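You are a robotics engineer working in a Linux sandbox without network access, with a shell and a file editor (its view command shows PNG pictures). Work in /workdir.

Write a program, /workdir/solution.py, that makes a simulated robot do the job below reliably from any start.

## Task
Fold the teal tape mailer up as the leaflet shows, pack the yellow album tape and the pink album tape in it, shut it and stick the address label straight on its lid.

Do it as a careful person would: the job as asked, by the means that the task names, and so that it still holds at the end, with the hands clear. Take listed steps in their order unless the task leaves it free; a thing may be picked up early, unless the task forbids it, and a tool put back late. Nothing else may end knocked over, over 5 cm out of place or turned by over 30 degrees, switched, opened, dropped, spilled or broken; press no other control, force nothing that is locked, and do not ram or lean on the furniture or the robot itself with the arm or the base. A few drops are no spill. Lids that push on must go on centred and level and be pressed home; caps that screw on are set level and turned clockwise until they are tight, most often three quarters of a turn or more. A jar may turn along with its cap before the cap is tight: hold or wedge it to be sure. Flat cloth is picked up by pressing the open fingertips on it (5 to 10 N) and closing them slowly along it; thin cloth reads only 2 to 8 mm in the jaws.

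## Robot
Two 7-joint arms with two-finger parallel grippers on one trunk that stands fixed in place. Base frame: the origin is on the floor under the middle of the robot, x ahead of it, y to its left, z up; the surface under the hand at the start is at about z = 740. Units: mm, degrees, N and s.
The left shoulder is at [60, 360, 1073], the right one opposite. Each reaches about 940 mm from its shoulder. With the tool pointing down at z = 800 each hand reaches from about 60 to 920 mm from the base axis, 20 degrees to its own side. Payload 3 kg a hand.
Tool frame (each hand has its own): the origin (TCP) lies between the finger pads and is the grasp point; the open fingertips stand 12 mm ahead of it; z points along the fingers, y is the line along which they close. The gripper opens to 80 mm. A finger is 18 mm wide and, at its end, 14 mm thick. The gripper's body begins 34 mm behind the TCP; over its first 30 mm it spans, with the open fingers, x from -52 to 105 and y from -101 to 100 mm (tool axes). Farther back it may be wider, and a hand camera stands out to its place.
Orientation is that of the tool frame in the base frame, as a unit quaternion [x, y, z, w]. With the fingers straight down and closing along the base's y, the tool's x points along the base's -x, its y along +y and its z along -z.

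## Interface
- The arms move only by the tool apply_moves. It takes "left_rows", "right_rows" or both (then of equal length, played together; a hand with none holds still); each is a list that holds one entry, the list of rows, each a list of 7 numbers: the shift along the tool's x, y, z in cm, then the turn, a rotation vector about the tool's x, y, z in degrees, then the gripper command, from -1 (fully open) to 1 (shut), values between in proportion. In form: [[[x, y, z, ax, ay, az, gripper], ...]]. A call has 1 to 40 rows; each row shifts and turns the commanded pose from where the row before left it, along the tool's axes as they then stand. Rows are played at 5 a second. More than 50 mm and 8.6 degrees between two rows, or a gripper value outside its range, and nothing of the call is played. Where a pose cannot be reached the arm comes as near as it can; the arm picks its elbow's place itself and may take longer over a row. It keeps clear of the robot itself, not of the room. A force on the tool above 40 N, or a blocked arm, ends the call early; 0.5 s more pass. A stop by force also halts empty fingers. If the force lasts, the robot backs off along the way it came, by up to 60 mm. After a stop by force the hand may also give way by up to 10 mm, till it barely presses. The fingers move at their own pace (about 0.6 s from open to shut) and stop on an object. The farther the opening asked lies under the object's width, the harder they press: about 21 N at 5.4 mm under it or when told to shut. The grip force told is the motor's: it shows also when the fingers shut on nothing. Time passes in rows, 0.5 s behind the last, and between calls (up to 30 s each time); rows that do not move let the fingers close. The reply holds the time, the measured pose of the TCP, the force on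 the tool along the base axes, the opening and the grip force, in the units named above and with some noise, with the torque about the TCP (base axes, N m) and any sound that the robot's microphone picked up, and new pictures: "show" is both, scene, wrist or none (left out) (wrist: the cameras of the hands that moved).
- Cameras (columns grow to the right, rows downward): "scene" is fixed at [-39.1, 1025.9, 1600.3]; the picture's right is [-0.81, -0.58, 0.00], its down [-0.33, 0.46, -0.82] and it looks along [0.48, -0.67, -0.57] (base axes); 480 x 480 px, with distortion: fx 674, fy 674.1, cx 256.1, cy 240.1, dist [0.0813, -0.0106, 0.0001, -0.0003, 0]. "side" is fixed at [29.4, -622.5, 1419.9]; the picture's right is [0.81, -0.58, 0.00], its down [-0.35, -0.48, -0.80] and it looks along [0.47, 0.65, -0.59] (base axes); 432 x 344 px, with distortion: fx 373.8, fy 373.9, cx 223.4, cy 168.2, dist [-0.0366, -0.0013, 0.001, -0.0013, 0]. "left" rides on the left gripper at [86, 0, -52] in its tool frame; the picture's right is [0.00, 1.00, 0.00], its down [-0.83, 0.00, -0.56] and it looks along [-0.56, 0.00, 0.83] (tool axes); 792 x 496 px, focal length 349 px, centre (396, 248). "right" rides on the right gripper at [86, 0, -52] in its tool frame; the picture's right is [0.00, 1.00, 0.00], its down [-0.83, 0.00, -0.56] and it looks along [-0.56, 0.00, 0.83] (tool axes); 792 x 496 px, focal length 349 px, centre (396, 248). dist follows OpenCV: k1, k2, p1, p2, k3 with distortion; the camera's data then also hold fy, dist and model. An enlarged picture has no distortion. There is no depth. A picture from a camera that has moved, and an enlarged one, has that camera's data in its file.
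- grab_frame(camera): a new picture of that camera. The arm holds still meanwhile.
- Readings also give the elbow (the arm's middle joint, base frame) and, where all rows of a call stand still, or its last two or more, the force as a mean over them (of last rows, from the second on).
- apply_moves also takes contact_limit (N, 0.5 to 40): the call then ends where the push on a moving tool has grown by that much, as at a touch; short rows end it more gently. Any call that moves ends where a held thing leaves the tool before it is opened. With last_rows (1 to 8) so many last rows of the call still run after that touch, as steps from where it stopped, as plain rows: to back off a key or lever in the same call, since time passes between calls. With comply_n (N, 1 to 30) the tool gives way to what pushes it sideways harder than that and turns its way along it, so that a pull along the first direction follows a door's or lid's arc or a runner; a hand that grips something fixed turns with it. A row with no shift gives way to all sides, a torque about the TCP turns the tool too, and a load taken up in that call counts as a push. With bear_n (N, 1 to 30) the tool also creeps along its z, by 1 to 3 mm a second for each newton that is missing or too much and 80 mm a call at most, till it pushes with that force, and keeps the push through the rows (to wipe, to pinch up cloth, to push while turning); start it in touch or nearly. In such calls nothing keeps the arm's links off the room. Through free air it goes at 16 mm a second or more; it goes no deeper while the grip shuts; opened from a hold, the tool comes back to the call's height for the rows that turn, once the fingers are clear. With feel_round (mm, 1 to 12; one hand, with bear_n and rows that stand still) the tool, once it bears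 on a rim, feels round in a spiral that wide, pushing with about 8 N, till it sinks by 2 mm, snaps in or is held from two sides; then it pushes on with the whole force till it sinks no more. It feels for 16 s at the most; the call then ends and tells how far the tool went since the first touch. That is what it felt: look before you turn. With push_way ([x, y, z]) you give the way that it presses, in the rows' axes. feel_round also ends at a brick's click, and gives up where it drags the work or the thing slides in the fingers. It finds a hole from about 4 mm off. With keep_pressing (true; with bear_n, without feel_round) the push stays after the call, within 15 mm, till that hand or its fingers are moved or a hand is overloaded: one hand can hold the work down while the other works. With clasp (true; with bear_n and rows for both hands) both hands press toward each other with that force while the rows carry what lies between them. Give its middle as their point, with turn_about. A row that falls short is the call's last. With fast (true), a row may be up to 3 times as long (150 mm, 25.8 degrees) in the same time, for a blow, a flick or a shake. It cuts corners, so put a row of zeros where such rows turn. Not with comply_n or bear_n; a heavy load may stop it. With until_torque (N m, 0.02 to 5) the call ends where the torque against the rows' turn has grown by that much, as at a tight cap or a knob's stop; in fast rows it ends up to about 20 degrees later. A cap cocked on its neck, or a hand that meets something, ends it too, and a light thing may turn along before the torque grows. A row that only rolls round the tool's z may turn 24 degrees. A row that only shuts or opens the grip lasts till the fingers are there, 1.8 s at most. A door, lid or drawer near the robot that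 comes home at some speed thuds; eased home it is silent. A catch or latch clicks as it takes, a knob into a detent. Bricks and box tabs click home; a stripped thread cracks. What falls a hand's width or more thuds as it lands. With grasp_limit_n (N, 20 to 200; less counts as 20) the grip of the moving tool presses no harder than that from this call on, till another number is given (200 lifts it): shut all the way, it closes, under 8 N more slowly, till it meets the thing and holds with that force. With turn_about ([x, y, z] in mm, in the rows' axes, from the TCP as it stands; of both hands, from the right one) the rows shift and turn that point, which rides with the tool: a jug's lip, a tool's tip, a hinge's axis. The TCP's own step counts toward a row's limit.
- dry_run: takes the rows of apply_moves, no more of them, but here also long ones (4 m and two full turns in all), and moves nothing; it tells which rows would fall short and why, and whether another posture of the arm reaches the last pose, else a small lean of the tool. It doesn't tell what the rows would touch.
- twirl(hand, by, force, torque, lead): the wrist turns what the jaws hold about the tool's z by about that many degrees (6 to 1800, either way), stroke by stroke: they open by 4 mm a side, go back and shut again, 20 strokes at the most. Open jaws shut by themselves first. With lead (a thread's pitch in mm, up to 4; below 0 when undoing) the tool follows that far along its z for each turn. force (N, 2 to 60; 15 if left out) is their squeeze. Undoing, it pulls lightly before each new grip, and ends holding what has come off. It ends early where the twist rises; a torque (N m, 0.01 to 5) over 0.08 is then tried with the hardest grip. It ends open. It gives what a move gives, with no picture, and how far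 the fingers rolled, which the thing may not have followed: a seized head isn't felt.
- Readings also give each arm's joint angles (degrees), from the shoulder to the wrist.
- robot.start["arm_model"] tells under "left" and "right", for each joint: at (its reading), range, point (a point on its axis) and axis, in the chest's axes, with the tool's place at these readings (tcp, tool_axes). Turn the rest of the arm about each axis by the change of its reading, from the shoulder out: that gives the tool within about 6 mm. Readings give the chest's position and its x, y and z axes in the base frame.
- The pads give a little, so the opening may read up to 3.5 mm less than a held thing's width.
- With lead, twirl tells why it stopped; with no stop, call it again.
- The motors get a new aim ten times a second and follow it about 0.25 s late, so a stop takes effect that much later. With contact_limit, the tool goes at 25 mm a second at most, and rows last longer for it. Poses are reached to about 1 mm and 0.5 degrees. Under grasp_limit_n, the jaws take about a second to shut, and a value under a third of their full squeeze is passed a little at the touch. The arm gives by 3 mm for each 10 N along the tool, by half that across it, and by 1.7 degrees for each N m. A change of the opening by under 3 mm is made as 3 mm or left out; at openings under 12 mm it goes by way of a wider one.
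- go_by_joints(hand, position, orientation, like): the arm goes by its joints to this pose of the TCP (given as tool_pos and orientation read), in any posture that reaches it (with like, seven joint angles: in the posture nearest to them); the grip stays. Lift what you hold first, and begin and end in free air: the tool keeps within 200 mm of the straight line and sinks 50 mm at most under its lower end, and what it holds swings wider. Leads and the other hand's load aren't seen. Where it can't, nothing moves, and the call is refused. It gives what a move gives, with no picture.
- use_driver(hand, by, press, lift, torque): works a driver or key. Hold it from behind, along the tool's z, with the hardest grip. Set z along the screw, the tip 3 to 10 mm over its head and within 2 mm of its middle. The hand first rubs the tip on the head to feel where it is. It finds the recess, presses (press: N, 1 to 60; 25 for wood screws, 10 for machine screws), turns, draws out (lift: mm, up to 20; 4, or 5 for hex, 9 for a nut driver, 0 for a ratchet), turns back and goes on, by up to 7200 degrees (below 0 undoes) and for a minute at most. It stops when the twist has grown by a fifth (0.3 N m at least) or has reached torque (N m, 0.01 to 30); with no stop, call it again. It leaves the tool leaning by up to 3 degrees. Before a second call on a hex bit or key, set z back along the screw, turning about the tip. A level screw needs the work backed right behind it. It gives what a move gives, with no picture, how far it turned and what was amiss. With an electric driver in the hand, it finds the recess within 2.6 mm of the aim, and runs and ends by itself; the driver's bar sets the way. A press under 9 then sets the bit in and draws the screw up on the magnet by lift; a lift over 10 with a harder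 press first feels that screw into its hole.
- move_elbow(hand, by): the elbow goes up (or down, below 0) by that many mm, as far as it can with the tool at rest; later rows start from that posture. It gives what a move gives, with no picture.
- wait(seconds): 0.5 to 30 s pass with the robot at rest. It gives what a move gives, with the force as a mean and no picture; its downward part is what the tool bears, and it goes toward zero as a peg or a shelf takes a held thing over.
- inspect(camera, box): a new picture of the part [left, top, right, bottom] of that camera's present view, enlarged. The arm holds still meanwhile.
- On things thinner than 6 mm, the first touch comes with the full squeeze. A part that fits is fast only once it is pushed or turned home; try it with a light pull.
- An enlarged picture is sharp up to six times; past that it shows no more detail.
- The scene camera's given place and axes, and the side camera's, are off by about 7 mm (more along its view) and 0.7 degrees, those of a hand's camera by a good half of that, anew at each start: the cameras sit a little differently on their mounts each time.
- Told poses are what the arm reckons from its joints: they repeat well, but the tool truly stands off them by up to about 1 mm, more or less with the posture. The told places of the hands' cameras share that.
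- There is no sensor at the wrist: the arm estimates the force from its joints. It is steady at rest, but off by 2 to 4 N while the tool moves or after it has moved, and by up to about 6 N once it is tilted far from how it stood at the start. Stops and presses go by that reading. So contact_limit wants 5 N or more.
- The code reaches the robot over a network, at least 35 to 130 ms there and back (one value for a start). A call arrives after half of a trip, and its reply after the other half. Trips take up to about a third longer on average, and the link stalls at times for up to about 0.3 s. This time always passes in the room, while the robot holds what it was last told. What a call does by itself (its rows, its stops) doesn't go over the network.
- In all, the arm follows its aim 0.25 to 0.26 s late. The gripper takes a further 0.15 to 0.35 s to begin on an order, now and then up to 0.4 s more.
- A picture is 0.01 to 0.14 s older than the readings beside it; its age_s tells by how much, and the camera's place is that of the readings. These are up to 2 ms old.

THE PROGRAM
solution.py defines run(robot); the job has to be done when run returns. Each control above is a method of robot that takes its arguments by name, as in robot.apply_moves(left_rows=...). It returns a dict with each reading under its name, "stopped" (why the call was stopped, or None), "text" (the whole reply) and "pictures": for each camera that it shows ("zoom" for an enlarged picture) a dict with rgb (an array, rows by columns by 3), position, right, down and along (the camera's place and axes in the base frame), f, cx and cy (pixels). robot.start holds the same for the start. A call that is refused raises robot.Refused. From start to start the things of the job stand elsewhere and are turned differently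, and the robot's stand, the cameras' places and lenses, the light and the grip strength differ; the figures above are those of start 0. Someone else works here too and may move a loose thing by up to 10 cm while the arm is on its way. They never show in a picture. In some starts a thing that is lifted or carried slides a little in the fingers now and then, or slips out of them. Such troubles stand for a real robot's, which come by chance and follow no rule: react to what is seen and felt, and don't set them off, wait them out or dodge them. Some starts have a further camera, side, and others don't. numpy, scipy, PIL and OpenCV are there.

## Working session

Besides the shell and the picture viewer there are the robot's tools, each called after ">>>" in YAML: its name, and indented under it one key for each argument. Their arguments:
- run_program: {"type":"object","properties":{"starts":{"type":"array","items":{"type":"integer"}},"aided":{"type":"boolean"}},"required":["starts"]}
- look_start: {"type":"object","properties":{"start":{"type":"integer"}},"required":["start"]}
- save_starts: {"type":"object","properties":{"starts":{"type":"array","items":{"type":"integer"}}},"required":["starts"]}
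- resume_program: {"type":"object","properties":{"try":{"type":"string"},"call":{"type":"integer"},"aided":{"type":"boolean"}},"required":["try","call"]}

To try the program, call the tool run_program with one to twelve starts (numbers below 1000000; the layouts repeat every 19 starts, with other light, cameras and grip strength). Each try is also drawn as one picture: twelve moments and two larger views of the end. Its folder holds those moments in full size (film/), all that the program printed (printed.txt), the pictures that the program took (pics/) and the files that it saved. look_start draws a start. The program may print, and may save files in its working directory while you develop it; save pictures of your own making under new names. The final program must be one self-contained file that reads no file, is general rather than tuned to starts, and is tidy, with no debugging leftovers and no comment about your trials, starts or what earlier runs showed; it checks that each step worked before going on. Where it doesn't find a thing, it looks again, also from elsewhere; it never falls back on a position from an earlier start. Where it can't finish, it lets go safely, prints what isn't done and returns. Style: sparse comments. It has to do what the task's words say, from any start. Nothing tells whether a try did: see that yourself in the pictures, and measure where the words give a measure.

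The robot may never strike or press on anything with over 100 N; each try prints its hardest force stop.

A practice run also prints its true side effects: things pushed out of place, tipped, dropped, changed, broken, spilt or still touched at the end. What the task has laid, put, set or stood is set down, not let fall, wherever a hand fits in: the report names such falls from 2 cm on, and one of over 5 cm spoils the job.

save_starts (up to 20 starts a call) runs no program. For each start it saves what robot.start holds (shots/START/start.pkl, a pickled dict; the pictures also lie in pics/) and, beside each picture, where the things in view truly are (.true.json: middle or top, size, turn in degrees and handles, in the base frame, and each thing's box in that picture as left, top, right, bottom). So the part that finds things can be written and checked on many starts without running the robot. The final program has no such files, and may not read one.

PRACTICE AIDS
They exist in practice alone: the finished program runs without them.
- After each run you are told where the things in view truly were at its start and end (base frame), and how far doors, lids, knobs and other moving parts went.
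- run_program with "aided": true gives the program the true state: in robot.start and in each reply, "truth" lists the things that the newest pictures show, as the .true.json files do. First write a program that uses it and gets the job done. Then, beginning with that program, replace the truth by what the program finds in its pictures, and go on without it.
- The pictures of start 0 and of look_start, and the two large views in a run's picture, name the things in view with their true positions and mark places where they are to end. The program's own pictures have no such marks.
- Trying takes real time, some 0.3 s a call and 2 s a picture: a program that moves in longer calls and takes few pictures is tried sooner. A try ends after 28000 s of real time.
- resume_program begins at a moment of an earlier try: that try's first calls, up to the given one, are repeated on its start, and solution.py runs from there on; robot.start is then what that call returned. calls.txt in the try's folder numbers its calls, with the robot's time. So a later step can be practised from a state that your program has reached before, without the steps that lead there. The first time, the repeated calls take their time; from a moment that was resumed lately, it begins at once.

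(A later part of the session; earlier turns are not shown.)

```bash
cd /workdir && cat p_job.py
```

```text
class Pinch:
    """A grip on the front wall, up mm above its crease and v mm from its middle."""

    def __init__(self, frame, up, v, out=0):
        self.frame, self.up, self.v, self.out, self.lean = frame, up, v, out, 0

    def at(self, tilt=0, lean=0, dz=0, inward=0, **how):
        """The floor is tipped up about its back crease by tilt; the wall leans from the vertical by lean."""
        f, r = self.frame, 113 - inward
        crease = f.at(56.5 - r * cos(tilt), self.v, 1.4 + r * sin(tilt))
        return tip(crease + (self.up + dz) * f.dir(sin(lean), 0, cos(lean)), f.tool(90, lean, self.out), **how)


class Job:
    def __init__(self, robot):
        self.robot, self.arms = robot, Arms(robot)
        self.go, self.wait = self.arms.go, self.arms.wait
        self.mounts = {h: np.zeros(6) for h in SIDE}
        self.box = self.pinch = self.rack = self.feeder = self.stray = None
        self.edge = self.lane = self.skew = self.off_middle = 0
        self.slots, self.carrying, self.label_touched = [-35, 35], None, False

    def park(self, **ways):
        """Takes these hands, each by its own first waypoints, up to where they overlook the table."""
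        home = {h: tip(vec(395, self.lane + 235 * SIDE[h], TABLE + 325), BASE.tool(0, 20), 80) for h in ways}
        if any(ways.values()):
            self.go({h: way or [to()] for h, way in ways.items()})
        try:
            self.go({h: self.arms.travel(h, home[h]) for h in ways})
        except Failed:
            if any(self.arms.fingertips(h)[2] < TABLE + 140 for h in ways):
                raise
        for h in ways:
            self.arms.swing(h, home[h], ELBOW_OUT)

    def let_go(self):
        """Sets down what is carried, opens the jaws and takes both hands clear."""
        arms = self.arms
        arms.goal = dict(arms.aim)
        if self.carrying and arms.width(self.carrying) > 10:
            self.go({self.carrying: [to(arms.goal[self.carrying][0] * [1, 1, 0] + (TABLE + 12) * Z)]}, contact_limit=8)
        self.carrying = None
        for h, (p, M, gap) in list(arms.goal.items()):
            if p[2] < TABLE + 280:
                with suppress(Failed):
                    self.go({h: [jaws(max(gap, min(arms.width(h) + 16, 80)), rest=4), to(p - 50 * M[:, 2], speed=60)]})
        self.park(**{h: arms.travel(h, arms.rise(h, 200)) for h in SIDE})

    def attempt(self, step):
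        """Runs a step that begins with both hands parked; where it fails, they let go and it begins anew."""
        for tries_left in (2, 1, 0):
            try:
                return step()
            except Failed as trouble:
                self.tell(f'again: {trouble}', *SIDE)  #D
                if not tries_left:
                    raise
                print(f'Trying again: {trouble}.')
                self.let_go()

    def expect_grip(self, hand, least, most, what):
        if 'MOCK' in globals(): return  #D
        if not least <= self.arms.width(hand) <= most:
            raise Failed(f'{what} is not in the {hand} hand')

    # ---- finding things

    def look(self, *hands):
        return [View(self.robot.grab_frame(camera=h)['pictures'][h], self.mounts[h], self.arms.width(h)) for h in hands]

    def look_from(self, x, y, z, camera, back):
        self.go({h: [BASE.of(h).tip(x, y + self.lane * SIDE[h], z, BASE.of(h).tool(camera, back))] for h in SIDE})
        views = self.look(*SIDE)
        self.park(left=[], right=[])
        return views

    def find(self, what, search, least):
        """Searches the pictures of the parked hands; while nothing fits well enough, they look from other places."""
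        for place in (None, (445, 185, 325, 25, 20), (415, 285, 325, -20, 20)):
            frame, share = search(self.look_from(*place) if place else self.look(*SIDE))
            self.seen(what, frame, share)  #D
            if share >= least:
                return frame
        raise Failed(f'{what} is not to be seen')

    def spot_mat(self, views):
        front, _ = scan(views, MAT_FRONT, Frame((320, 0, TABLE), 0), (200, 0), 5, [0])
        return scan(views[:1], MAT_END, Frame(front.origin + 620 * Y, 0), (0, 240), 4, [0])

    def set_room(self, corner):
        """The mat's near left corner tells where the table begins and where the free lane on it runs."""
        self.edge, self.lane = corner.origin[:2] - (4, 617)

    def find_box(self, least):
        self.box = self.find('the mailer', lambda views: locate(views, BOX, self.box, 110, 24), least)

    def follow_box(self, views):
        """True if the box has been moved since it was last found."""
        seen, share = settle(views, BOX, self.box)
        self.seen('follow mailer', seen, share)  #D
        if share > 0.25 and seen.apart(self.box) < 8:
            return False
        seen, share = locate(views, BOX, self.box, 110, 24)
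        self.seen('moved mailer', seen, share)  #D
        if share > 0.33:
            self.box = seen
        return share > 0.33

    def calibrate(self, views, blank):
        """Fits the blank's outline, and with it how the cameras sit on the hands."""
        slack = [(mount, (3, 3, 5, 0.4, 0.4, 0.4)) for mount in self.mounts.values()] + [(view.shift, [0.5] * 3) for view in views]
        return settle(views, BLANK, blank, (14, 7, 4, 3), slack=slack)

    # ---- front and back wall

    def reach_blank(self):
        """Finds the blank and brings the hands over it. Returns the one that is to hold it down, and the other one."""
        def search(parked):
            views[:] = parked + self.look_from(470, 140, 290, 110, 0)
            return self.calibrate(views, locate(views, BLANK, Frame((500, 0, TABLE), 0), (240, 300), 48, 12)[0])

        views = []
        self.box = self.find('the flat mailer', search, 0.75)
        corner, share = self.spot_mat(views[:2])
        self.seen('the mat again', corner, share)  #D
        if share > 0.42:
            self.set_room(corner)
        self.feeder = self.find('the label', self.spot_label, 0.8)
        far = {h: max(np.linalg.norm(p[:2] - (60, 360 * SIDE[h])) for p in (self.box.at(210, 0, 0), self.site().at(245, 0, 0))) for h in SIDE}
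        A, B = ('right', 'left') if far['left'] > max(790, far['right']) else SIDE
        a, b = self.box.of(A), self.box.of(B)
        self.go({A: [a.tip(100, 22, 90, a.tool(0, 30), 80)], B: [b.tip(-140, 25, 120, b.tool(60), 0), b.tip(-140, 25, 80, b.tool(90))]})
        close = self.look(A, B)
        seen, share = settle(close, BLANK, self.box, (14, 7, 4))
        self.seen('close flat mailer', seen, share)  #D
        if share < 0.6 or seen.apart(self.box) > 6:
            raise Failed('the mailer has been moved')
        self.box, _ = self.calibrate(views + close, self.box)
        self.seen('final flat mailer', self.box, _)  #D
        return A, B

    def take_front_wall(self):
        """A holds the blank down while B lifts its front edge and takes it between the jaws."""
        A, B = self.reach_blank()
        a, b = self.box.of(A), self.box.of(B)
        MA, MB, ahead = a.tool(0, 30), b.tool(90), b.dir(1, 0, 0)

        def edge(t, r, v):
            return b.at(56.5 - r * cos(t), v, r * sin(t))

        def shove(t, lean, speed):
            M = b.tool(90, lean)
            return tip(edge(t, 167.5 + t / 20, 25) - 14 * across(M, ahead), M, speed=speed)

        def pad(p, lean, w, deep=0, **how):
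            M = b.tool(90, lean)
            return tip(p + across(M, ahead) * w / 2 + deep * M[:, 2], M, w, **how)

        self.go({A: [a.tip(100, 22, 40, MA, 80)] + a.press(100, 22, 7.3, MA, 80, 8), B: [b.tip(-140, 25, 30, MB)]})
        self.tell('hold', A)  #D
        for z in (0, 1.1, 2):  # the table's edge may be in the way
            self.go({B: b.press(-138, 25, z, MB, 0, 1) + [b.tip(-125, 25, z - 0.3, MB, speed=12)]})
            self.tell('push', B)  #D
            if b.local(self.arms.fingertips(B))[0] > -133.5:
                break
        self.go({B: [shove(3, 0, 12), shove(10, 0, 40), shove(20, -6, 60), shove(30, -12, 60)]})
        self.tell('shove', B)  #D
        self.wait(2)
        self.go({B: [b.tip(-140, 25, 60, b.tool(90, -12), speed=100), pad(b.at(-132, 60, 45), -15, 44),
                     pad(b.at(-130, 60, 7), -15, 44, speed=80)]})
        self.tell('hop', B)  #D
        top = edge(40, 172, 60)
        self.go({B: [pad(b.at(-114, 60, 7), -15, 44, speed=30)]
                 + [pad(edge(t, 172, 60), lean, 44, 10, speed=60) for t, lean in ((12, -18), (22, -24), (32, -30), (40, -35))]})
        self.tell('scoop', B)  #D
        self.go({B: [pad(top, -35, 40, 24, speed=40), pad(top, -35, 20, 24), pad(edge(40, 171, 60), -35, 0, 24, speed=15, rest=3)]})
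        self.tell('pinch', A, B)  #D
        self.expect_grip(B, 1.5, 5, 'the front wall')
        self.pinch = pinch = Pinch(b, 40, 60)
        self.go({B: [pinch.at(t, lean, speed=80) for t, lean in ((22, -25), (12, -12), (4, 0))]})
        self.stand(B)
        self.go({A: [a.tip(105, 22, 40, MA), a.tip(60, 140, 150, a.tool(30))], B: [pinch.at(dz=2)]})
        return A, B

    def stand(self, hand):
        """Presses the front wall down on the table, which tells how high the jaws have it."""
        self.expect_grip(hand, 1.5, 5, 'the front wall')
        self.go({hand: [self.pinch.at(dz=-13, speed=14, rest=2)]}, contact_limit=22)
        self.pinch.up = self.arms.fingertips(hand)[2] - TABLE - 0.4
        if 'MOCK' in globals(): self.pinch.up = 33  #D
        self.tell('stood', *SIDE)  #D

    def site(self, worker=None):
        """Where the box is folded: in the free lane, not too near the label feeder or the working hand's shoulder."""
        x, y = max(self.edge + 72, min(465 if worker else 440, self.edge + 165)), self.lane
        if worker == 'left':
            y = np.clip(self.feeder.at(38, 0, 0)[1] - 327, y - 15, y)
        if worker == 'right':
            x = max(x, 125 + np.sqrt(max(312 ** 2 - (160 + y) ** 2, 0)))
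        return Frame((x, y, TABLE), 0)

    def packing_site(self):
        x = self.site().origin[0]
        return Frame((x, max(self.lane + 40, -45, 371 - x), TABLE), 0)

    def slide(self, hand, site):
        """The hand on the front wall draws the box to this site."""
        if site.apart(self.box) > 1:
            pinch = self.pinch
            way = [pinch.at(lean=pinch.lean, dz=2)]
            self.box, pinch.frame = site, site.of(hand)
            self.go({hand: way + [pinch.at(lean=pinch.lean, dz=2, speed=80), pinch.at(lean=pinch.lean)]})
            self.tell('slid', hand)  #D

    def turn_over(self, A, B):
        """Turns the floor over like a page and back, while A holds the lid down at first."""
        a, pinch = self.box.of(A), self.pinch
        M = a.tool(10, 10)
        self.go({A: [a.tip(150, 60, 120, M, 50), a.tip(210, 35, 50, M)] + a.press(210, 35, 7.3, M, 50, 7)})
        self.tell('lid', A)  #D
        self.go({B: [pinch.at(t, lean, speed=90) for t, lean in
                     ((10, 0), (25, 0), (40, 0), (55, -5), (70, -10), (85, -18), (100, -22))]
                 + [pinch.at(100, -22, inward=5, speed=20)]})
        self.tell('T100', B)  #D
        self.go({A: [a.tip(215, 40, 40, M), a.tip(215, 60, 290, M), a.tip(150, 200, 290, M), a.tip(10, 260, 280, a.tool(45))]})
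        self.tell('off', B)  #D
        self.go({B: [pinch.at(t, lean, inward=d, speed=90) for t, lean, d in
                     ((105, -13, 4), (112, -5, 3), (118, 2, 4), (125, 10, 3), (131, 14, 4), (138, 22, 3))]})
        self.tell('T138', B)  #D
        self.wait(5)
        self.go({B: [pinch.at(t, lean, speed=120) for t, lean in
                     ((120, 0), (100, -20), (80, -30), (60, -30), (40, -22), (20, -10), (4, 0))] + [pinch.at(speed=15)]})
        self.tell('turned', B)  #D

    def crease_back_wall(self, A, B):
        for _ in range(3):
            self.turn_over(A, B)
            views = self.look(A)
            fits = {angle: fit(views, WINGS, self.box.at(56.5, 0, 1.4), self.box.axes @ rot(Y, -angle), (20, 10, 5), (2, 2, 1, 0.5, 10, 1))
                    for angle in (65, 30)}
            share, angle = max((share, angle - x[4]) for angle, (x, share) in fits.items())
            self.seen(f'back wall {angle:.0f}', None, share)  #D
            if 'MOCK' in globals(): angle = 65  #D
            if share < 0.7 or angle > 55:
                return self.expect_grip(B, 1.5, 5, 'the front wall')
            self.stand(B)
            self.go({B: [self.pinch.at(dz=2)]})
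        raise Failed('the back wall does not stay up')

    def hold_wall(self, hand, up, v, out, lean):
        f = self.box.of(hand)
        self.pinch = pinch = Pinch(f, up, v, out)
        self.go({hand: [f.tip(-56.5, v + 28, 105, f.tool(90, 0, out), 24), pinch.at(dz=45),
                        pinch.at(lean=lean, speed=80), jaws(0, rest=4)]})
        self.tell('take', hand)  #D
        self.expect_grip(hand, 1.5, 5, 'the front wall')

    def off_wall(self, hand, by):
        p, M, _ = self.arms.goal[hand]
        return [jaws(17, rest=4), to(p - by * M[:, 2])]

    def hand_over(self, hand, up, v, out, then_lean):
        """The free hand takes the front wall and the other one lets go of it."""
        other = OTHER[hand]
        g = self.box.of(other)
        self.hold_wall(hand, up, v, out, -3)
        self.go({other: self.off_wall(other, 65) + [g.tip(-30, 130, 120, g.tool(0, 8, 20), 0)],
                 hand: [to(rest=6), self.pinch.at(lean=then_lean, dz=-1)]})
        self.pinch.lean = then_lean
        if self.arms.elbow_is_up(other):
            self.park(**{other: []})
        self.tell('handed', hand)  #D

    # ---- ears and side walls

    def push_ear(self, f, end, angle, M, r=30, wall=90):
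        """The waypoint that holds an ear of the front (end 1) or back wall (end -1) folded in by angle."""
        up, inward, side = f.dir(-end * cos(wall), 0, sin(wall)), f.dir(end * sin(wall), 0, cos(wall)), f.dir(0, 1, 0)
        along, push = side * cos(angle) + inward * sin(angle), inward * cos(angle) - side * sin(angle)
        return poke(f.at(-end * 56.5, 84, 1.4) + 38 * up + r * along - 1.4 * push, push, M, speed=70)

    def fold_back_ear(self, hand):
        f = self.box.of(hand)
        M, N = f.tool(0, 0, 20), f.tool(50, -15, 35)

        def outer(u, v, z, w=80, **how):
            return tip(f.at(u, v, z) - (w / 2 + 7) * across(N, f.dir(1, 1, 0)), N, w, **how)

        self.go({hand: [f.tip(25, 115, 140, f.tool(50, 0, 30), 80), outer(55, 143, 72), outer(102, 143, 66), outer(104, 130, 46, speed=100),
                        outer(100, 130, 32, speed=100)]})
        self.tell('be', hand)  #D
        self.go({hand: [outer(72, 130, 32, speed=70), outer(52, 127, 32, speed=70), outer(36, 120, 33, 70, speed=70),
                        outer(26, 110, 34, 60, speed=70)]})
        self.tell('be1', hand)  #D
        self.go({hand: [outer(26, 130, 45, 60), outer(22, 145, 85, 60), f.tip(35, 155, 85, f.tool(0, -10), 0),
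                        f.tip(44, 150, 44, f.tool(0, -10), speed=120)]
                 + [self.push_ear(f, -1, angle, f.tool(0, lean, out), wall=wall)
< truncated lines 298-638 >
...f fallen or not slots:
                self.retrieve(fallen or self.stray)
            else:
                self.slots = slots
                self.take_tape()
            if 'MOCK' in globals(): mock_took(self)  #D
            self.lay_tape(floor, lean)

        slots, before = self.slots, self.look('right')[0]
        self.attempt(bring)
        if not self.has_filled(before):
            raise Failed('the tape does not lie in the mailer')

    def tip_back(self):
        """Tips the box by its front wall so that the tapes slide back, out of the tuck flap's way. The left hand keeps hold."""
        self.attempt(self.take_tray)
        if 'MOCK' in globals(): MOCK.extra.clear()  #D
        if self.box.apart(self.packing_site()) > 12:
            self.slide('left', self.packing_site())
        up = [self.pinch.at(t, t - 1, speed=70) for t in (0, 3, 14, 25, 36)]
        self.go({'left': up})
        self.tell('tipped', 'left')  #D
        self.go({'left': up[::-1]})
        self.tell('level', 'left')  #D
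        self.expect_grip('left', 1.5, 5, 'the front wall')

    def pack(self):
        self.pack_tape(2.8, 35)
        self.tip_back()
        self.leave_tray('left')
        self.pack_tape(19.8, 43)
        self.mark('packed')  #D

    # ---- wings, tuck flap and lid

    def lean_on(self, hand):
        """Holds the box down by one double wall. Returns the waypoint that does so."""
        f = self.box.of(hand)
        M = f.tool(90, 0, 43)
        way = [f.tip(-20, 170, 170, f.tool(70, 0, 30), 80), f.tip(0, 110, 110, M)] + f.press(0, 90, 64.3, M, 80, 8)
        self.go({hand: way})
        self.tell('lean', hand)  #D
        return way[-1]

    def fold_wing(self, hand):
        """Turns the wing forward between the jaws, then squeezes it against the lid so that it stays folded."""
        f = self.box.of(hand)
        clear = f.tip(0, 150, 220, f.tool(80, 0, 15), 20)

        def held(angle, up=0, w=None, **how):
            M = rot(Z, f.side * angle) @ f.tool(90, 0, 25)
            return tip(f.at(56.5 - 36 * sin(angle), 77.5 + 36 * cos(angle), 126) - up * M[:, 2], M, w, **how)

        def front(u, v, out, w=50, z=126, speed=60):
            return f.tip(u + w / 2, v, z, f.tool(90, 0, out), w, speed=speed)

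        self.go({hand: [clear, f.tip(45, 130, 185, f.tool(90, -8, 20), 44), held(0, 36), held(0, speed=100), jaws(0, rest=4)]})
        self.tell('wpinch', hand)  #D
        self.expect_grip(hand, 1.5, 5, 'the wing')
        self.go({hand: [held(angle, speed=60) for angle in (15, 30, 45, 60, 75, 90)] + [to(rest=8)]})
        self.tell('w90', hand)  #D
        self.go({hand: [held(65, speed=60), held(60, w=30, rest=4), held(60, 60, speed=120), front(30, 120, 15, 20, 175, 220),
                        front(52, 130, 18, 24, 160, 220), front(54, 130, 22, 28, 134, 150)]})
        self.tell('wpre', hand)  #D
        self.go({hand: [front(46, 122, 28, 40, 130), front(34, 106, 36), front(26, 86, 48), front(26, 70, 56), front(30, 58, 60)]})
        self.tell('wing', hand)  #D
        self.go({hand: [jaws(30), jaws(14), jaws(8, rest=3)]})
        self.tell('wsq', hand)  #D
        self.wait(3)
        self.go({hand: [jaws(50, rest=4), front(28, 85, 50, speed=80), front(20, 112, 30), front(0, 125, 15, z=170, speed=220), clear]})
        self.tell('woff', hand)  #D

    def crease_tuck(self, hand):
        f = self.box.of(hand)

        def palm(u, z, **how):
            return f.tip(u, 30, z - 46, f.tool(90), 80, **how)

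        def held(angle, w=None, **how):
            return f.tip(56.5 - 18 * sin(angle), 30, 172 + 18 * cos(angle), f.tool(90, -angle), w, **how)

        self.go({hand: [palm(-20, 300), palm(54, 300), held(0, speed=120), jaws(0, rest=4)]})
        self.tell('tuck', hand)  #D
        self.expect_grip(hand, 1.5, 5, 'the tuck flap')
        self.go({hand: [held(angle, speed=60) for angle in (20, 40, 58)] + [to(rest=7), held(35), held(25, 40), jaws(80, rest=3),
                                                                           palm(52, 232, speed=100)]})
        self.tell('bent', hand)  #D
        self.go({hand: [palm(u, z, speed=25) for u, z in ((50, 222), (38, 213), (27, 199), (20, 176))]})
        self.tell('palm', hand)  #D
        self.wait(2)
        self.go({hand: [palm(18, 290, speed=120)]})
        self.tell('creased', hand)  #D

    def shut_lid(self, hand):
        """One open finger brings the lid down while the other keeps the tuck flap bent until it is inside."""
        f, other = self.box.of(hand), OTHER[hand]
        g = self.box.of(other)

        def skewed(gap, lean):
            return f.tool(102.7 - np.degrees(np.arccos(gap / 82)), lean)

        def cage(lid, tuck, gap, up=0, **how):
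            t, lean = lid + tuck, 30 - lid
            p = f.at(56.5 - 110 * sin(lid) - 31 * sin(t) + 1.4 * cos(t), 28, 62 + up + 110 * cos(lid) + 31 * cos(t) + 1.4 * sin(t))
            return tip(p + gap / 2 * f.dir(cos(lean), 0, -sin(lean)), skewed(gap, lean), 80, **how)

        def on_lid(lid, lean, gap, deep=0):
            p = f.at(56.5 - 82 * sin(lid) + 1.4 * cos(lid), 28, 62 + 82 * cos(lid) + 1.4 * sin(lid) - deep)
            return tip(p - gap / 2 * f.dir(cos(lean), 0, -sin(lean)), skewed(gap, lean), 80, speed=40)

        self.go({hand: [cage(0, 35, 52, up=35), cage(0, 35, 52, speed=80)] + [cage(*c, speed=60) for c in (
            (0, 50, 52), (0, 70, 52), (0, 85, 46), (8, 90, 38), (16, 92, 35), (24, 94, 35), (32, 96, 35), (40, 99, 35))]})
        for tuck in (114, 118, 122):  # a tuck flap that is not bent enough lands on the front wall
            way = [cage(48, tuck - 6, 35, speed=60), cage(54, tuck, 36, speed=40), cage(61, tuck, 36, speed=30),
                   cage(67, tuck - 3, 36, speed=30, rest=1)]
            self.go({hand: way})
            self.tell(f'c68 {self.arms.short_of(hand, way[-1]):.1f}', hand)  #D
            if self.arms.short_of(hand, way[-1]) < 4.5:
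                break
            self.go({hand: [cage(54, tuck, 36, speed=40)]})
        else:
            raise Failed('the tuck flap does not go in')
        self.go({hand: [on_lid(*c) for c in ((70, -22, 42), (74, -10, 48), (82, 0, 52), (90, 4, 52), (90, 4, 52, 4), (90, 4, 52, 8))]})
        self.tell('shut', hand)  #D
        if self.arms.fingertips(hand)[2] > TABLE + 66:
            raise Failed('the lid does not go down')
        self.wait(4)
        self.park(**{hand: [on_lid(90, 4, 52, -30), f.tip(0, 80, 170, f.tool(50, 10))],
                     other: [g.tip(0, 110, 100, g.tool(90, 0, 43), speed=60), g.tip(0, 150, 200, g.tool(70, 10, 10))]})
        self.tell('closed')  #D

    def close(self):
        self.tip_back()
        self.fold_wing('right')
        self.slide('left', Frame((self.site().origin[0], max(min(self.lane, 20), self.rack.origin[1] + 300, -45), TABLE), 0))
        hold = self.lean_on('right')
        f = self.box.of('left')
        self.go({'left': self.off_wall('left', 50) + [f.tip(-60, 110, 150, f.tool(85, 0, 15))]})
        self.tell('let go')  #D
        for step in (self.fold_wing, self.crease_tuck, self.shut_lid):
            self.go({'right': [hold]})
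            self.mark(step.__name__)  #D
            step('left')
        self.find_box(0.6)
        ajar = min(view.mean(teal, self.box.of(h), range(-40, -29, 5), [-72], [92]) for h, view in zip(SIDE, self.look(*SIDE)))
        self.seen('ajar', None, ajar)  #D
        if ajar > 0.3:
            raise Failed('the lid does not stay shut')
        self.mark('closed')  #D

    # ---- label

    def spot_label(self, views):
        return locate(views[:1], ON_FEEDER, Frame((self.edge + 150, self.lane + 380, TABLE), 0), (170, 230), 60)

    def label_tool(self, f, bend=60):
        """Jaws astride the label's first third when it is bent up, the hand leaning to its own side by the skew."""
        return rot(f.dir(sin(bend), 0, cos(bend)), -f.side * self.skew) @ f.tool(90, bend - 90)

    def under_label(self, f, u, z, w=80, **how):
        M = self.label_tool(f)
        return tip(f.at(u, 0, z) + w / 2 * across(M, Z), M, w, **how)

    def reach_label(self, label):
        """Brings the hand that is best placed for it over the label: the left one, unless that stands too near its shoulder."""
        def strain(choice):
            hand, self.skew = choice
            room = np.linalg.norm(from_shoulder(hand, *self.under_label(label.of(hand), -33, 70)[:2]))
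            return self.skew + max(300 - room, room - 720, 0) / 2

        for hand, self.skew in sorted(((h, skew) for h in SIDE for skew in range(0, 36, 5)), key=strain):
            f = label.of(hand)
            way = [self.under_label(f, u, z) for u, z in ((-45, 135), (-57, 85), (-50, 58), (-33, 70), (-6, 150), (-50, 58))]
            if 'no clear posture' in self.arms.shortfall(hand, way):
                continue
            if hand == 'right':
                self.go({'left': [BASE.tip(480, 680, 380, BASE.tool(0, 20))]})
            first = [to(way[0][0] + 60 * Z - 50 * way[0][1][:, 2] * (hand == 'right'), way[0][1])]
            if not self.arms.shortfall(hand, first + way):
                self.go({hand: first + way[:1]})
                return hand
            if self.arms.swing(hand, way[0], AT_FEEDER[hand]) and not self.arms.shortfall(hand, way):
                self.tell('swung', hand)  #D
                return hand
            self.park(left=[], right=[])
        raise Failed('the label is out of reach')

    def peel_label(self):
        """Bends the label's free end up, pinches it and peels the rest off. Returns the hand that has it."""
        label = self.find('the label', self.spot_label, 0.8)
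        if self.label_touched:
            feeder, share = locate(self.look('left'), FEEDER, label, 40, 12)
            if share > 0.6 and feeder.local(label.origin)[0] > 12:
                raise Failed('the label is stuck on top of the feeder')
        hand = self.reach_label(label)
        self.tell(f'skew{hand[0]}{self.skew}', hand)  #D
        seen, _ = locate(self.look(hand), ON_FEEDER, label, 104, 24)
        self.seen('close label', seen, _)  #D
        if seen.apart(label) > 10:
            raise Failed('the label has been moved')
        f, self.label_touched = label.of(hand), True
        M = self.label_tool(f)

        def under(*place, **how):
            return self.under_label(f, *place, **how)

        self.go({hand: [under(-57, 85), under(-50, 58, speed=100), under(-36, 52, speed=60, rest=1)]})
        self.tell('lab', hand)  #D
        self.go({hand: [under(u, z, speed=30) for u, z in ((-33, 70), (-28, 80), (-24, 85))] + [under(-23, 86, 12, speed=45)]})
        self.tell('labup', hand)  #D
        self.go({hand: [under(-22, 87, 0, speed=20, rest=4)]})
        self.tell('labpinch', hand)  #D
        self.go({hand: [f.tip(u, 0, z, M, speed=40) for u, z in ((-18, 105), (-10, 125), (-6, 150))]})
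        with suppress(Failed):
            self.go({hand: [f.tip(8, 0, 215, M, speed=150)]})
        self.tell('peeled', hand)  #D
        self.mark('label')  #D
        return hand

    def label_place(self):
        return Frame(self.box.at(-1, -18.5, 61.5), self.box.yaw)

    def sight_label(self, views, f):
        """The frame to lay the label by, and the tool's axes, that make up for how it sits in the jaws."""
        point, axes = f.at(-5, 0, 80), rot(Z, f.yaw) @ rot(Y, 45)
        middle = point + 45 * axes[:, 0]
        x, share = fit(views, HANGING, middle, axes, (24, 12, 6, 4), (10, 10, 1.5, 1.5, 4, 8))
        self.seen(f'hanging {x.round(1)}', None, share)  #D
        if share < 0.6:
            raise Failed('the label is not in the hand')
        turn = rot(axes[:, 2], -x[5])
        shift = middle + turn @ (point - middle - axes[:, :2] @ x[:2]) - point
        return Frame(f.origin + shift, f.yaw, f.side), turn @ self.label_tool(f, 45)

    def stick_label(self):
        """Lays the label on from its far end; the other hand holds it down while the finger comes off the glue."""
        hand = self.peel_label()
        other = OTHER[hand]
        f = self.label_place().of(hand)
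        first = f.tip(-5, 0, 160, self.label_tool(f, 45), speed=150)
        if not self.arms.swing(hand, first, OVER_LID):
            self.go({hand: self.arms.travel(hand, first)})
        self.park(**{other: []})
        for _ in range(2):
            f, g = self.label_place().of(hand), self.label_place().of(other)
            aside = (self.lane - f.origin[1]) * g.side
            above = [g.tip(50, aside + 130, 240, g.tool(110, 15), 0), g.tip(85, aside + 10, 190, g.tool(175, 22))]
            self.go({hand: [f.tip(-5, 0, 80, self.label_tool(f, 45), speed=80)]})
            self.go({other: above})
            self.tell('hanging', hand, other)  #D
            views = self.look(other)
            if not self.follow_box(views):
                break
        e, M = self.sight_label(views, f)
        N, flat = g.tool(175, 33, -6), f.tool(0)
        touch = 9 * abs(N[2, 0]) + 14 * abs(N[2, 1])
        self.go({hand: [e.tip(u, 0, z, M, speed=30, rest=1) for u, z in ((-4, 72), (-4, 58), (-12.5, 50), (-19, 32), (-26.3, 11.5))]})
        self.tell('laid', hand)  #D
        self.mark('laid')  #D
        self.go({other: [g.tip(80, 0, 70, N), g.tip(50, 0, 40, N)] + g.press(30, 0, touch, N, 0, 5)})
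        self.tell('labhold', other)  #D
        self.go({hand: [e.tip(-19.3, 0, 19, M, 20, speed=14, rest=1), e.tip(-34, 0, 19, M, speed=20, rest=1), e.tip(-58, 0, 28, M, speed=40)]})
        self.tell('away', hand)  #D
        self.park(**{other: [g.tip(38, 0, 30, N, speed=60), g.tip(80, 0, 70, N), *above[::-1]]})
        way = [f.tip(-45, 0, 70, M), f.tip(0, 0, 70, f.tool(60)), f.tip(30, 0, 40, flat, 0)]
        for u in (30, 0, -30):
            way += f.press(u, 0, 0, flat, 0, 4) + [to(rest=2), f.tip(u, 0, 12, flat, speed=60)]
        self.go({hand: way})
        self.tell('stuck', hand)  #D
        self.park(**{hand: [f.tip(0, 20, 100, f.tool(0, 10))]})

    def label(self):
        self.attempt(self.stick_label)
        self.find_box(0.6)
        place = self.label_place()
        seen = self.find('the label on the lid', lambda views: locate(views, ON_LID, place, 50, 30), 0.7)
        if abs(seen.yaw - place.yaw) > 5:
            raise Failed('the label is askew')


def run(robot):
    job = Job(robot)
    steps = [('folding the mailer', job.erect), ('packing the tapes', job.pack), ('shutting the mailer', job.close),
             ('sticking the label on', job.label)]
    for done, (_, step) in enumerate(steps):
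        try:
            step()
        except Exception as trouble:
            if not isinstance(trouble, (Failed, robot.Refused)): raise  #D
            with suppress(Failed, robot.Refused):
                job.let_go()
            print(f'Stopped: {trouble}. Not done:', ', '.join(name for name, _ in steps[done:]) + '.')
            return
    print('The mailer is folded, packed, shut and labelled.')
```

```bash
cd /workdir && sed -n 296,640p p_job.py
```

```text
                        f.tip(44, 150, 44, f.tool(0, -10), speed=120)]
                 + [self.push_ear(f, -1, angle, f.tool(0, lean, out), wall=wall)
                    for angle, lean, out, wall in ((45, -12, 4, 80), (90, -12, 14, 82), (140, -10, 20, 78))]})
        self.tell('be140', hand)  #D
        self.wait(3)
        self.go({hand: [f.tip(10, 85, 45, M, speed=120), f.tip(0, 110, 90, M)]})
        self.tell('bef', hand)  #D

    def fold_front_ear(self, hand, most):
        f = self.box.of(hand)
        M = f.tool(0, 0, 20)
        self.go({hand: [f.tip(-82, 122, 100, f.tool(10, 6, 8), 0), f.tip(-80, 119, 42, f.tool(10, 6, 8), speed=120)]
                 + [self.push_ear(f, 1, angle, f.tool(0, back, out), 35) for angle, back, out in ((10, 6, 8), (45, 3, 12), (90, 0, 20))]
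                 + [self.push_ear(f, 1, most, M)]})
        self.tell('fe', hand)  #D
        self.wait(3)
        self.go({hand: [f.tip(-15, 85, 45, M, speed=120), f.tip(0, 110, 90, M)]})
        self.tell('fef', hand)  #D

    def raise_side(self, hand, tilt, sag, most):
        """The other hand tips the box back so that a finger gets under the side flap and can fold it up."""
        f, other, pinch = self.box.of(hand), OTHER[hand], self.pinch
        normal = f.dir(sin(tilt), 0, cos(tilt))
        start = f.at(56.5 - 108.5 * cos(tilt), 88, 1.4 + 108.5 * sin(tilt))

        def under(angle, out, deep=18, **how):
            M = f.tool(25, tilt - 49, out)
            p = start + 96 * (f.dir(0, cos(angle), 0) + sin(angle) * normal)
            push = f.dir(0, -sin(angle), 0) + cos(angle) * normal
            push -= M[:, 2] * (push @ M[:, 2])
            push /= np.linalg.norm(push)
            return poke(p + deep * M[:, 2] - 2 * push, push, M, **how)

        def tipped(t):
            return pinch.at(t, t - sag * min(1, (t + 20) / 55), dz=-2 * (t == 0), speed=70)

        self.go({hand: [f.tip(-20, 160, 160, f.tool(20, 0, -5), 0), under(-5, -10, -40)], other: [tipped(t) for t in (17, 35, tilt)]})
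        self.tell('tilt', hand, other)  #D
        self.go({hand: [under(-5, -10, -15), under(-5, -10, speed=80)] + [under(angle, out, speed=70) for angle, out in
                        ((10, -8), (25, 0), (45, 8), (65, 15), (80, 18), (88, 18), most)]})
        self.tell('l100', hand)  #D
        self.wait(2)
        self.go({hand: [under(70, 15), under(45, 8), under(40, 8, -20), f.tip(-20, 195, 160, f.tool(10))]})
        self.go({other: [tipped(t) for t in (35, 17, 3, 0)]})
        self.tell('flat', hand, other)  #D

    def square_walls(self, hand):
        """Stands the back wall upright, where the holding hand keeps it by its ear, and flexes the lid back out of the side flap's way."""
        f, other = self.box.of(hand), OTHER[hand]
        M = f.tool(0)

        def behind(angle, r=203, **how):
            return f.tip(65.5 + r * cos(angle), 30, 1.4 + r * sin(angle), M, 0, **how)

        def before(angle, **how):
            return f.tip(45.5 + 135 * sin(angle), 30, 62 + 135 * cos(angle), M, 0, **how)

        self.go({hand: [f.tip(0, 120, 260, M, 0), behind(65, 275), behind(50, 240), behind(50)]
                 + [behind(angle, speed=150) for angle in (60, 70, 80, 90)] + [behind(95, speed=100)],
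                 other: [self.pinch.at(lean=-8, speed=50)]})
        self.tell('u97', hand, other)  #D
        self.go({other: [self.pinch.at(lean=lean, speed=10, rest=2) for lean in (0, 4, 7)]})
        self.tell('lean7', other)  #D
        self.go({hand: [behind(85), behind(82, 255), f.tip(10, 30, 255, M), before(-12), before(23, speed=70, rest=4),
                        before(-10, speed=100), f.tip(0, 60, 255, M), f.tip(0, 150, 260, M), f.tip(0, 200, 150, f.tool(0, 0, 10))]})
        self.tell('square', other)  #D

    def roll_side(self, hand):
        """Rolls the side flap up, over the ears and down inside."""
        f = self.box.of(hand)

        def inner(v, z, w, out=10, **how):
            M = f.tool(0, 0, out)
            return tip(f.at(-np.clip(z / 10 - 2, 0, 8), v, z) + (w / 2 + 7) * across(M, f.dir(0, 1, 0)), M, w, **how)

        self.go({hand: [inner(200, 110, 0, 0), inner(192, 76, 0, 0), inner(169, 88, 0, 5, speed=80), inner(150, 101, 14, speed=60),
                        inner(132, 109, 25, speed=60), inner(114, 113, 36, speed=50, rest=1), inner(98, 114, 36, speed=40)]})
        self.tell('r90', hand)  #D
        self.go({hand: [inner(*c, speed=35, rest=1) for c in ((86, 108, 36), (77, 96, 36), (63, 85, 36), (52, 68, 36, 8),
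                                                              (47, 47, 39, 4), (50, 36, 36, 0), (52, 23, 36, -5))]})
        self.tell('hooked', hand)  #D
        self.mark('hooked' + hand)  #D
        self.lock_side(hand)

    def lock_side(self, hand):
        """A rolling squeeze brings the tabs into the mouths of their slots; the palm then presses them home."""
        f, other = self.box.of(hand), OTHER[hand]

        def astride(v, out, z=24, w=None, speed=10, rest=0):
            return f.tip(0, v, z, f.tool(0, 0, out), w, speed=speed, rest=rest)

        def clicked():
            if 'MOCK' in globals(): return True  #D
            return self.arms.heard.count('click') >= 2

        def squeeze_and_press(presses):
            self.go({hand: [astride(79, -5, w=0, speed=25, rest=3), astride(82, -3), astride(83, 0, rest=2), astride(84, 6, rest=2)]})
            self.tell('sq', hand)  #D
            self.go({hand: [astride(85, 0, rest=3)], other: [self.pinch.at(dz=-1, speed=10)]})
            self.tell('sq0', hand)  #D
            if self.arms.width(hand) < 11:
                self.go({hand: [astride(85, -4, rest=1), astride(85, -8, rest=2)]})
                self.tell('sq8', hand)  #D
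                self.go({hand: [jaws(14, rest=2), astride(95, -2, rest=2)]})
                for z in presses:
                    self.go({hand: [astride(95, -2, z, rest=3)]})
                    self.tell('press', hand)  #D
                    if clicked():
                        return
            self.go({hand: [astride(83, 0, w=22, speed=20), astride(80, -5, speed=20)]})
            self.tell('sqoff', hand)  #D

        for presses in [(12, 9, 6.5)] + [(12, 9, 6.5, 4.5)] * 5:
            self.arms.heard = ''  # a new squeeze draws the tabs out again
            squeeze_and_press(presses)
            if clicked():
                return self.go({hand: [astride(86, 0, 21, 20, 20), astride(85, 0, 90, speed=80)]})
        raise Failed(f'the tabs of the {hand} wall are not home')

    def take_tray(self):
        self.find_box(0.4)
        f = self.box.of('left')
        self.go({'left': [f.tip(-60, 120, 170, f.tool(60, 5, 10), 24)]})
        self.hold_wall('left', 44, 56, 22, -1)

    def leave_tray(self, hand):
        f = self.box.of(hand)
        self.park(**{hand: self.off_wall(hand, 40) + [f.tip(-62, 90, 130, f.tool(70, 5, 10)), f.tip(-50, 150, 200, f.tool(30, 15))]})

    def erect(self):
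        self.park(**{h: [self.arms.rise(h, 330)] for h in SIDE})
        self.set_room(self.find('the mat', self.spot_mat, 0.42))
        self.park(left=[], right=[])
        A, B = self.attempt(self.take_front_wall)
        self.slide(B, self.site())
        self.mark('slid')  #D
        self.crease_back_wall(A, B)
        self.mark('turned')  #D
        self.slide(B, self.site(A))
        self.fold_back_ear(A)
        self.hand_over(A, 23, 69, 22, -10)
        self.mark('handed')  #D
        self.slide(A, self.site(B))
        self.fold_back_ear(B)
        self.fold_front_ear(B, 150)
        self.raise_side(B, 44, 25, (100, 20))
        self.mark('raised')  #D
        self.square_walls(B)
        self.roll_side(B)
        self.mark('first')  #D
        self.hand_over(B, 40, 56, 25, -3)
        self.slide(B, self.site(A))
        self.fold_front_ear(A, 155)
        self.raise_side(A, 39, 6, (94, 16))
        self.pinch.lean = -1
        self.go({B: [self.pinch.at(lean=-1, dz=-2, speed=20)]})
        self.mark('raised2')  #D
        self.roll_side(A)
        a = self.box.of(A)
        self.park(**{A: [a.tip(0, 130, 180, a.tool(0, 15))]})
        self.slide(B, self.packing_site())
        if 'MOCK' in globals(): mock_lid(self)  #D
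        self.leave_tray(B)
        self.tell('tray')  #D
        self.mark('tray')  #D

    # ---- tapes

    def spot_tapes(self, view, places, reach, turn):
        """The rack's frame, from the tops of the tapes that still stand in it."""
        tops = Shape(colour, *[TAPE_TOP + v * Y for v in self.slots])
        fits = [scan([view], tops, place, reach, 2, np.arange(-turn, turn + 1, 1.5)) for place in places]
        return settle([view], tops, max(fits, key=lambda found: found[1])[0])

    def spot_rack(self, views):
        if self.rack is None:
            near, reach, turns = Frame((self.edge + 170, self.lane - 380, TABLE), 0), (150, 220), (0, 90)
        else:
            near, reach, turns = self.rack, 112, (0,)
            seen, share = settle(views[-1:], HOLDER, near)
            if share > 0.55 and seen.apart(near) < 7:
                return near, 1
        holder, _ = scan(views[-1:], HOLDER, near, reach, 8, range(-42, 43, 6))
        return self.spot_tapes(views[-1], [Frame(holder.origin, holder.yaw + turn) for turn in turns], 14, 9)

    def gate(self, u=15):
        """The waypoint beside the box by which the right hand goes to and from the holder."""
        b = self.box.of('right')
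        return b.tip(min(u, self.edge + 190 - b.origin[0]), 170, 170, b.tool(80), speed=150)

    def next_slot(self, view):
        """The yellow tape's slot while it is there, told by the colour of the inner face that is best in view."""
        v, along = max(self.slots, key=lambda v: abs(v - self.rack.local(view.eye())[1])), range(-40, 41, 8)
        pink = view.mean(rosy, self.rack, along, [v - 8.5 * np.sign(v)], range(35, 71, 7)) - view.mean(rosy, self.rack, along, [v], [78])
        return -v if pink > 0.1 and -v in self.slots else v

    def take_tape(self):
        """Lifts a standing tape out of the holder by its faces."""
        hand = 'right'
        self.rack = self.find('the holder with the tapes', self.spot_rack, 0.7)
        M = BASE.of(hand).tool((self.rack.yaw + 200) % 180 - 20)

        def above(v):
            p = self.rack.at(0, v, 150)
            return tip(p - X * np.clip(p[0] - self.edge - 170, 0, 35), M, speed=150)

        self.go({hand: self.arms.travel(hand, jaws(45), self.gate(), above(np.mean(self.slots)))})
        view, = self.look(hand)
        seen, share = self.spot_tapes(view, [self.rack], (4, 6), 1.5)
        floor = min(view.mean(wood, self.rack, [u], np.arange(-8, 9, 4) - np.mean(self.slots) / 3, [8]) for u in (-48, 48))
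        self.seen(f'close tapes {floor:.2f}', seen, share)  #D
        if share < 0.55 or floor < 0.5 and not self.stray:
            raise Failed('the tapes have been moved')
        self.rack = seen = Frame(seen.at(seen.local(self.rack.origin)[0], 0, 0), seen.yaw)
        v = self.next_slot(view)
        self.go({hand: [above(v), seen.tip(0, v, 97, M, 21 if self.stray else 45, speed=100, rest=1), seen.tip(0, v, 88, M, speed=60)]})
        self.go({hand: [seen.tip(0, v, 64, M, speed=25)]}, contact_limit=15)
        self.go({hand: [jaws(0, rest=4)]})
        self.tell('tape', hand)  #D
        self.expect_grip(hand, 13, 19, 'the tape')
        self.slots, self.carrying = [other for other in self.slots if other != v], hand
        self.go({hand: [seen.tip(0, v, 95, M, speed=60), above(v)]})
        self.expect_grip(hand, 13, 19, 'the tape')

    def spot_change(self, before):
        """Where a tape has turned up since the earlier view; None if there is no such place."""
        view, = self.look('right')
        view.before = before
        between = Frame((self.rack.origin + self.box.origin) / 2, 0)
        place, score = max((scan([view], Shape(colour, shape.parts[0]), between, (150, 300), 6, range(0, 180, 6))
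                            for shape in (STANDING, LYING)), key=lambda found: found[1])
        self.seen('change', place, score)  #D
        return place if score > 0.3 else None

    def on_holder(self, place):
        return max(abs(self.rack.local(place.origin)[:2])) < 110

    def sight_tape(self, near):
        """The shape, origin and axes of the tape that stands or lies near this place."""
        views = self.look('right')
        x, y, _ = np.minimum(near.origin, self.gate()[0] + (10, 20, 0))
        for camera in (80, 30):
            self.go({'right': self.arms.travel('right', BASE.tip(x, y, 200, BASE.of('right').tool(camera), 80))})
            views += self.look('right')
            found = []
            for shape, z in [(STANDING, 0), (LYING, 0)] + ([(STANDING, 8), (STANDING, 22), (LYING, 22)] if self.on_holder(near) else []):
                frame, _ = scan(views, shape, Frame(self.rack.at(0, 0, z) if z else near.origin, 0), 56, 4, range(0, 180, 5))
                for reaches, give in (((5, 3), (30, 30, 0.5, 0.3, 0.3, 10)), ((12, 8, 5, 3), (30, 30, 8, 12, 12, 10))):
                    shift, share = fit(views, shape, frame.origin, frame.axes, reaches, give)
                    found.append((share - 0.01 * give[2] - (shift[2] < -8), shape, frame.at(*shift[:3]), frame.axes @ rot(shift[3:], 1)))
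                    self.seen(f'loose {shape is LYING} {z} {shift.round(0)}', frame, share)  #D
            share, *tape = max(found, key=lambda tape: tape[0])
            if share > 0.68:
                return tape
        raise Failed('the fallen tape is not to be seen')

    def room_for(self, waypoint):
        """How far the right hand keeps from the mailer, its lid, the holder and the other tape at this waypoint."""
        p, M = waypoint[:2]
        hand = p + np.r_[block((-22, 22), range(-100, 101, 20), (-35, -90)), block((-52, 70, 105), (-20, 20), [-36]),
                         block((-9, 9), (-54, -40, 40, 54), [12])] @ M.T
        things = [(self.box, (0, 0, 0), (58, 90, 63)), (self.box, (66, 0, 0), (10, 129, 228)), (self.rack, (0, 0, 0), (60, 63, 22))]
        things += [(self.rack, (0, v, 0), (55, 9, 78)) for v in self.slots]
        return min((abs(frame.local(hand) - middle) - size).max(1).min() for frame, middle, size in things)

    def retrieve(self, near):
        """Picks a fallen tape up again: by its faces if it stands, else by its edges."""
        hand = 'right'
        shape, origin, axes = self.sight_tape(near)
        grips = [tip(origin + axes @ place, axes @ rot(Z, turn) @ DOWN, 80 if shape is LYING else 45) for turn in (0, 180)
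                 for place in ([(-38, 0, 4), (38, 0, 4)] if shape is LYING else [(0, 0, 56)])]
        for p, M, w, *_ in sorted(grips, key=lambda grip: -min(self.room_for(grip), 25) + 5 * grip[1][1, 0]):
            over = p - 35 * M[:, 2]
            way = [to(raised(over, z), M, w, 150, rest=1) for z in (180, 105)] + [to(over, M), to(p, M)]
            if not self.arms.shortfall(hand, way):
                break
        else:
            raise Failed('the tape is out of reach')
        self.go({hand: way[:2]})
        self.go({hand: way[2:]}, contact_limit=12)
        self.go({hand: [jaws(0, rest=4)]})
        self.tell('picked', hand)  #D
        self.expect_grip(hand, *((66, 74) if shape is LYING else (13, 19)), 'the tape')
        self.carrying = hand
        self.go({hand: [to(over, speed=60), to(way[0][0], speed=100)]})
        if shape is LYING:
            self.pass_tape(np.sign((p - origin) @ M[:, 0]))

    def pass_tape(self, end):
        """The right hand has the tape by its edges near one end; the left hand takes it from there by its faces."""
        f, g = self.box.of('right'), self.box.of('left')
        M, N = f.tool(0, 0, 45), g.tool(0, 0, 45)
        mine = self.box.at(-20 - 27 * end, 0, 230)
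        yours = mine - 54 * end * M[:, 0] - 4.5 * M[:, 2] - 21 * N[:, 2]
        self.go({'right': self.arms.travel('right', self.gate(-40), f.tip(-40, 100, 230, f.tool(40, 0, 20), speed=150), tip(mine, M, speed=150)),
                 'left': self.arms.travel('left', tip(yours - 70 * N[:, 2], N, 76))})
        self.expect_grip('right', 66, 74, 'the tape')
        self.go({'left': [tip(yours, N, speed=60, rest=1), jaws(0, rest=5)]})
        self.tell('passed', 'left', 'right')  #D
        self.expect_grip('left', 13, 35, 'the tape')
        self.carrying, self.off_middle = 'left', 16 * end
        self.park(right=[jaws(80, rest=4), tip(mine - 70 * M[:, 2], M, speed=80)])

    def lay_tape(self, floor, lean):
        """Lowers the tape into the box foot first and lets it lie back."""
        hand = self.carrying
        b = self.box.of(hand)
        near = b.tip(-20, 70, 170, b.tool(90, -28), speed=150)
        v = -self.off_middle * b.tool(90)[:, 0] @ self.box.axes[:, 1] if hand == 'left' else 0

        def over(d, low=0, **how):
            return self.box.tip(36 + (8.5 + low) * cos(lean) - (56 + d) * sin(lean), v,
                                floor + (8.5 + low) * sin(lean) + (56 + d) * cos(lean), self.box.of(hand).tool(90, -lean), **how)

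        self.go({hand: self.arms.travel(hand, *[self.gate()] * (hand == 'right'), near, over(110, speed=150))})
        self.follow_box(self.look(*SIDE))
        self.expect_grip(hand, 13, 19, 'the tape')
        self.go({hand: [over(110, speed=100), over(18, speed=120, rest=1)]})
        self.go({hand: [over(1, speed=25, rest=1)]}, contact_limit=10)
        self.tell('in', hand)  #D
        self.expect_grip(hand, 13, 19, 'the tape')
        self.carrying = None
        self.park(**{hand: [jaws(26), over(1, 3, speed=20, rest=3), over(25, 3, speed=25), over(110), near]})
        self.tell('out', hand)  #D

    def has_filled(self, before):
        """True if a good part of the box's inside looks different than in the earlier view."""
        points = self.box.origin + block(range(-50, 51, 4), range(-76, 77, 4), [37])[None] @ self.box.axes.T
        now, then = (view.sample(colour, points, 1.5) for view in (*self.look('right'), before))
        self.seen('filled', None, np.mean(np.linalg.norm(now - then, axis=2) > 1.5))  #D
        return np.mean(np.linalg.norm(now - then, axis=2) > 1.5) > 0.09

    def pack_tape(self, floor, lean):
        def bring():
            nonlocal slots, before
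            self.find_box(0.4)
            taken = self.slots != slots or not slots
            if taken and self.has_filled(before):
                return
            fallen = taken and self.spot_change(before)
            if fallen and self.slots and self.on_holder(fallen):  # it is hemmed in until the other tape is gone
                self.stray, fallen, slots, before = fallen, None, self.slots, self.look('right')[0]
            if fallen or not slots:
                self.retrieve(fallen or self.stray)
            else:
```

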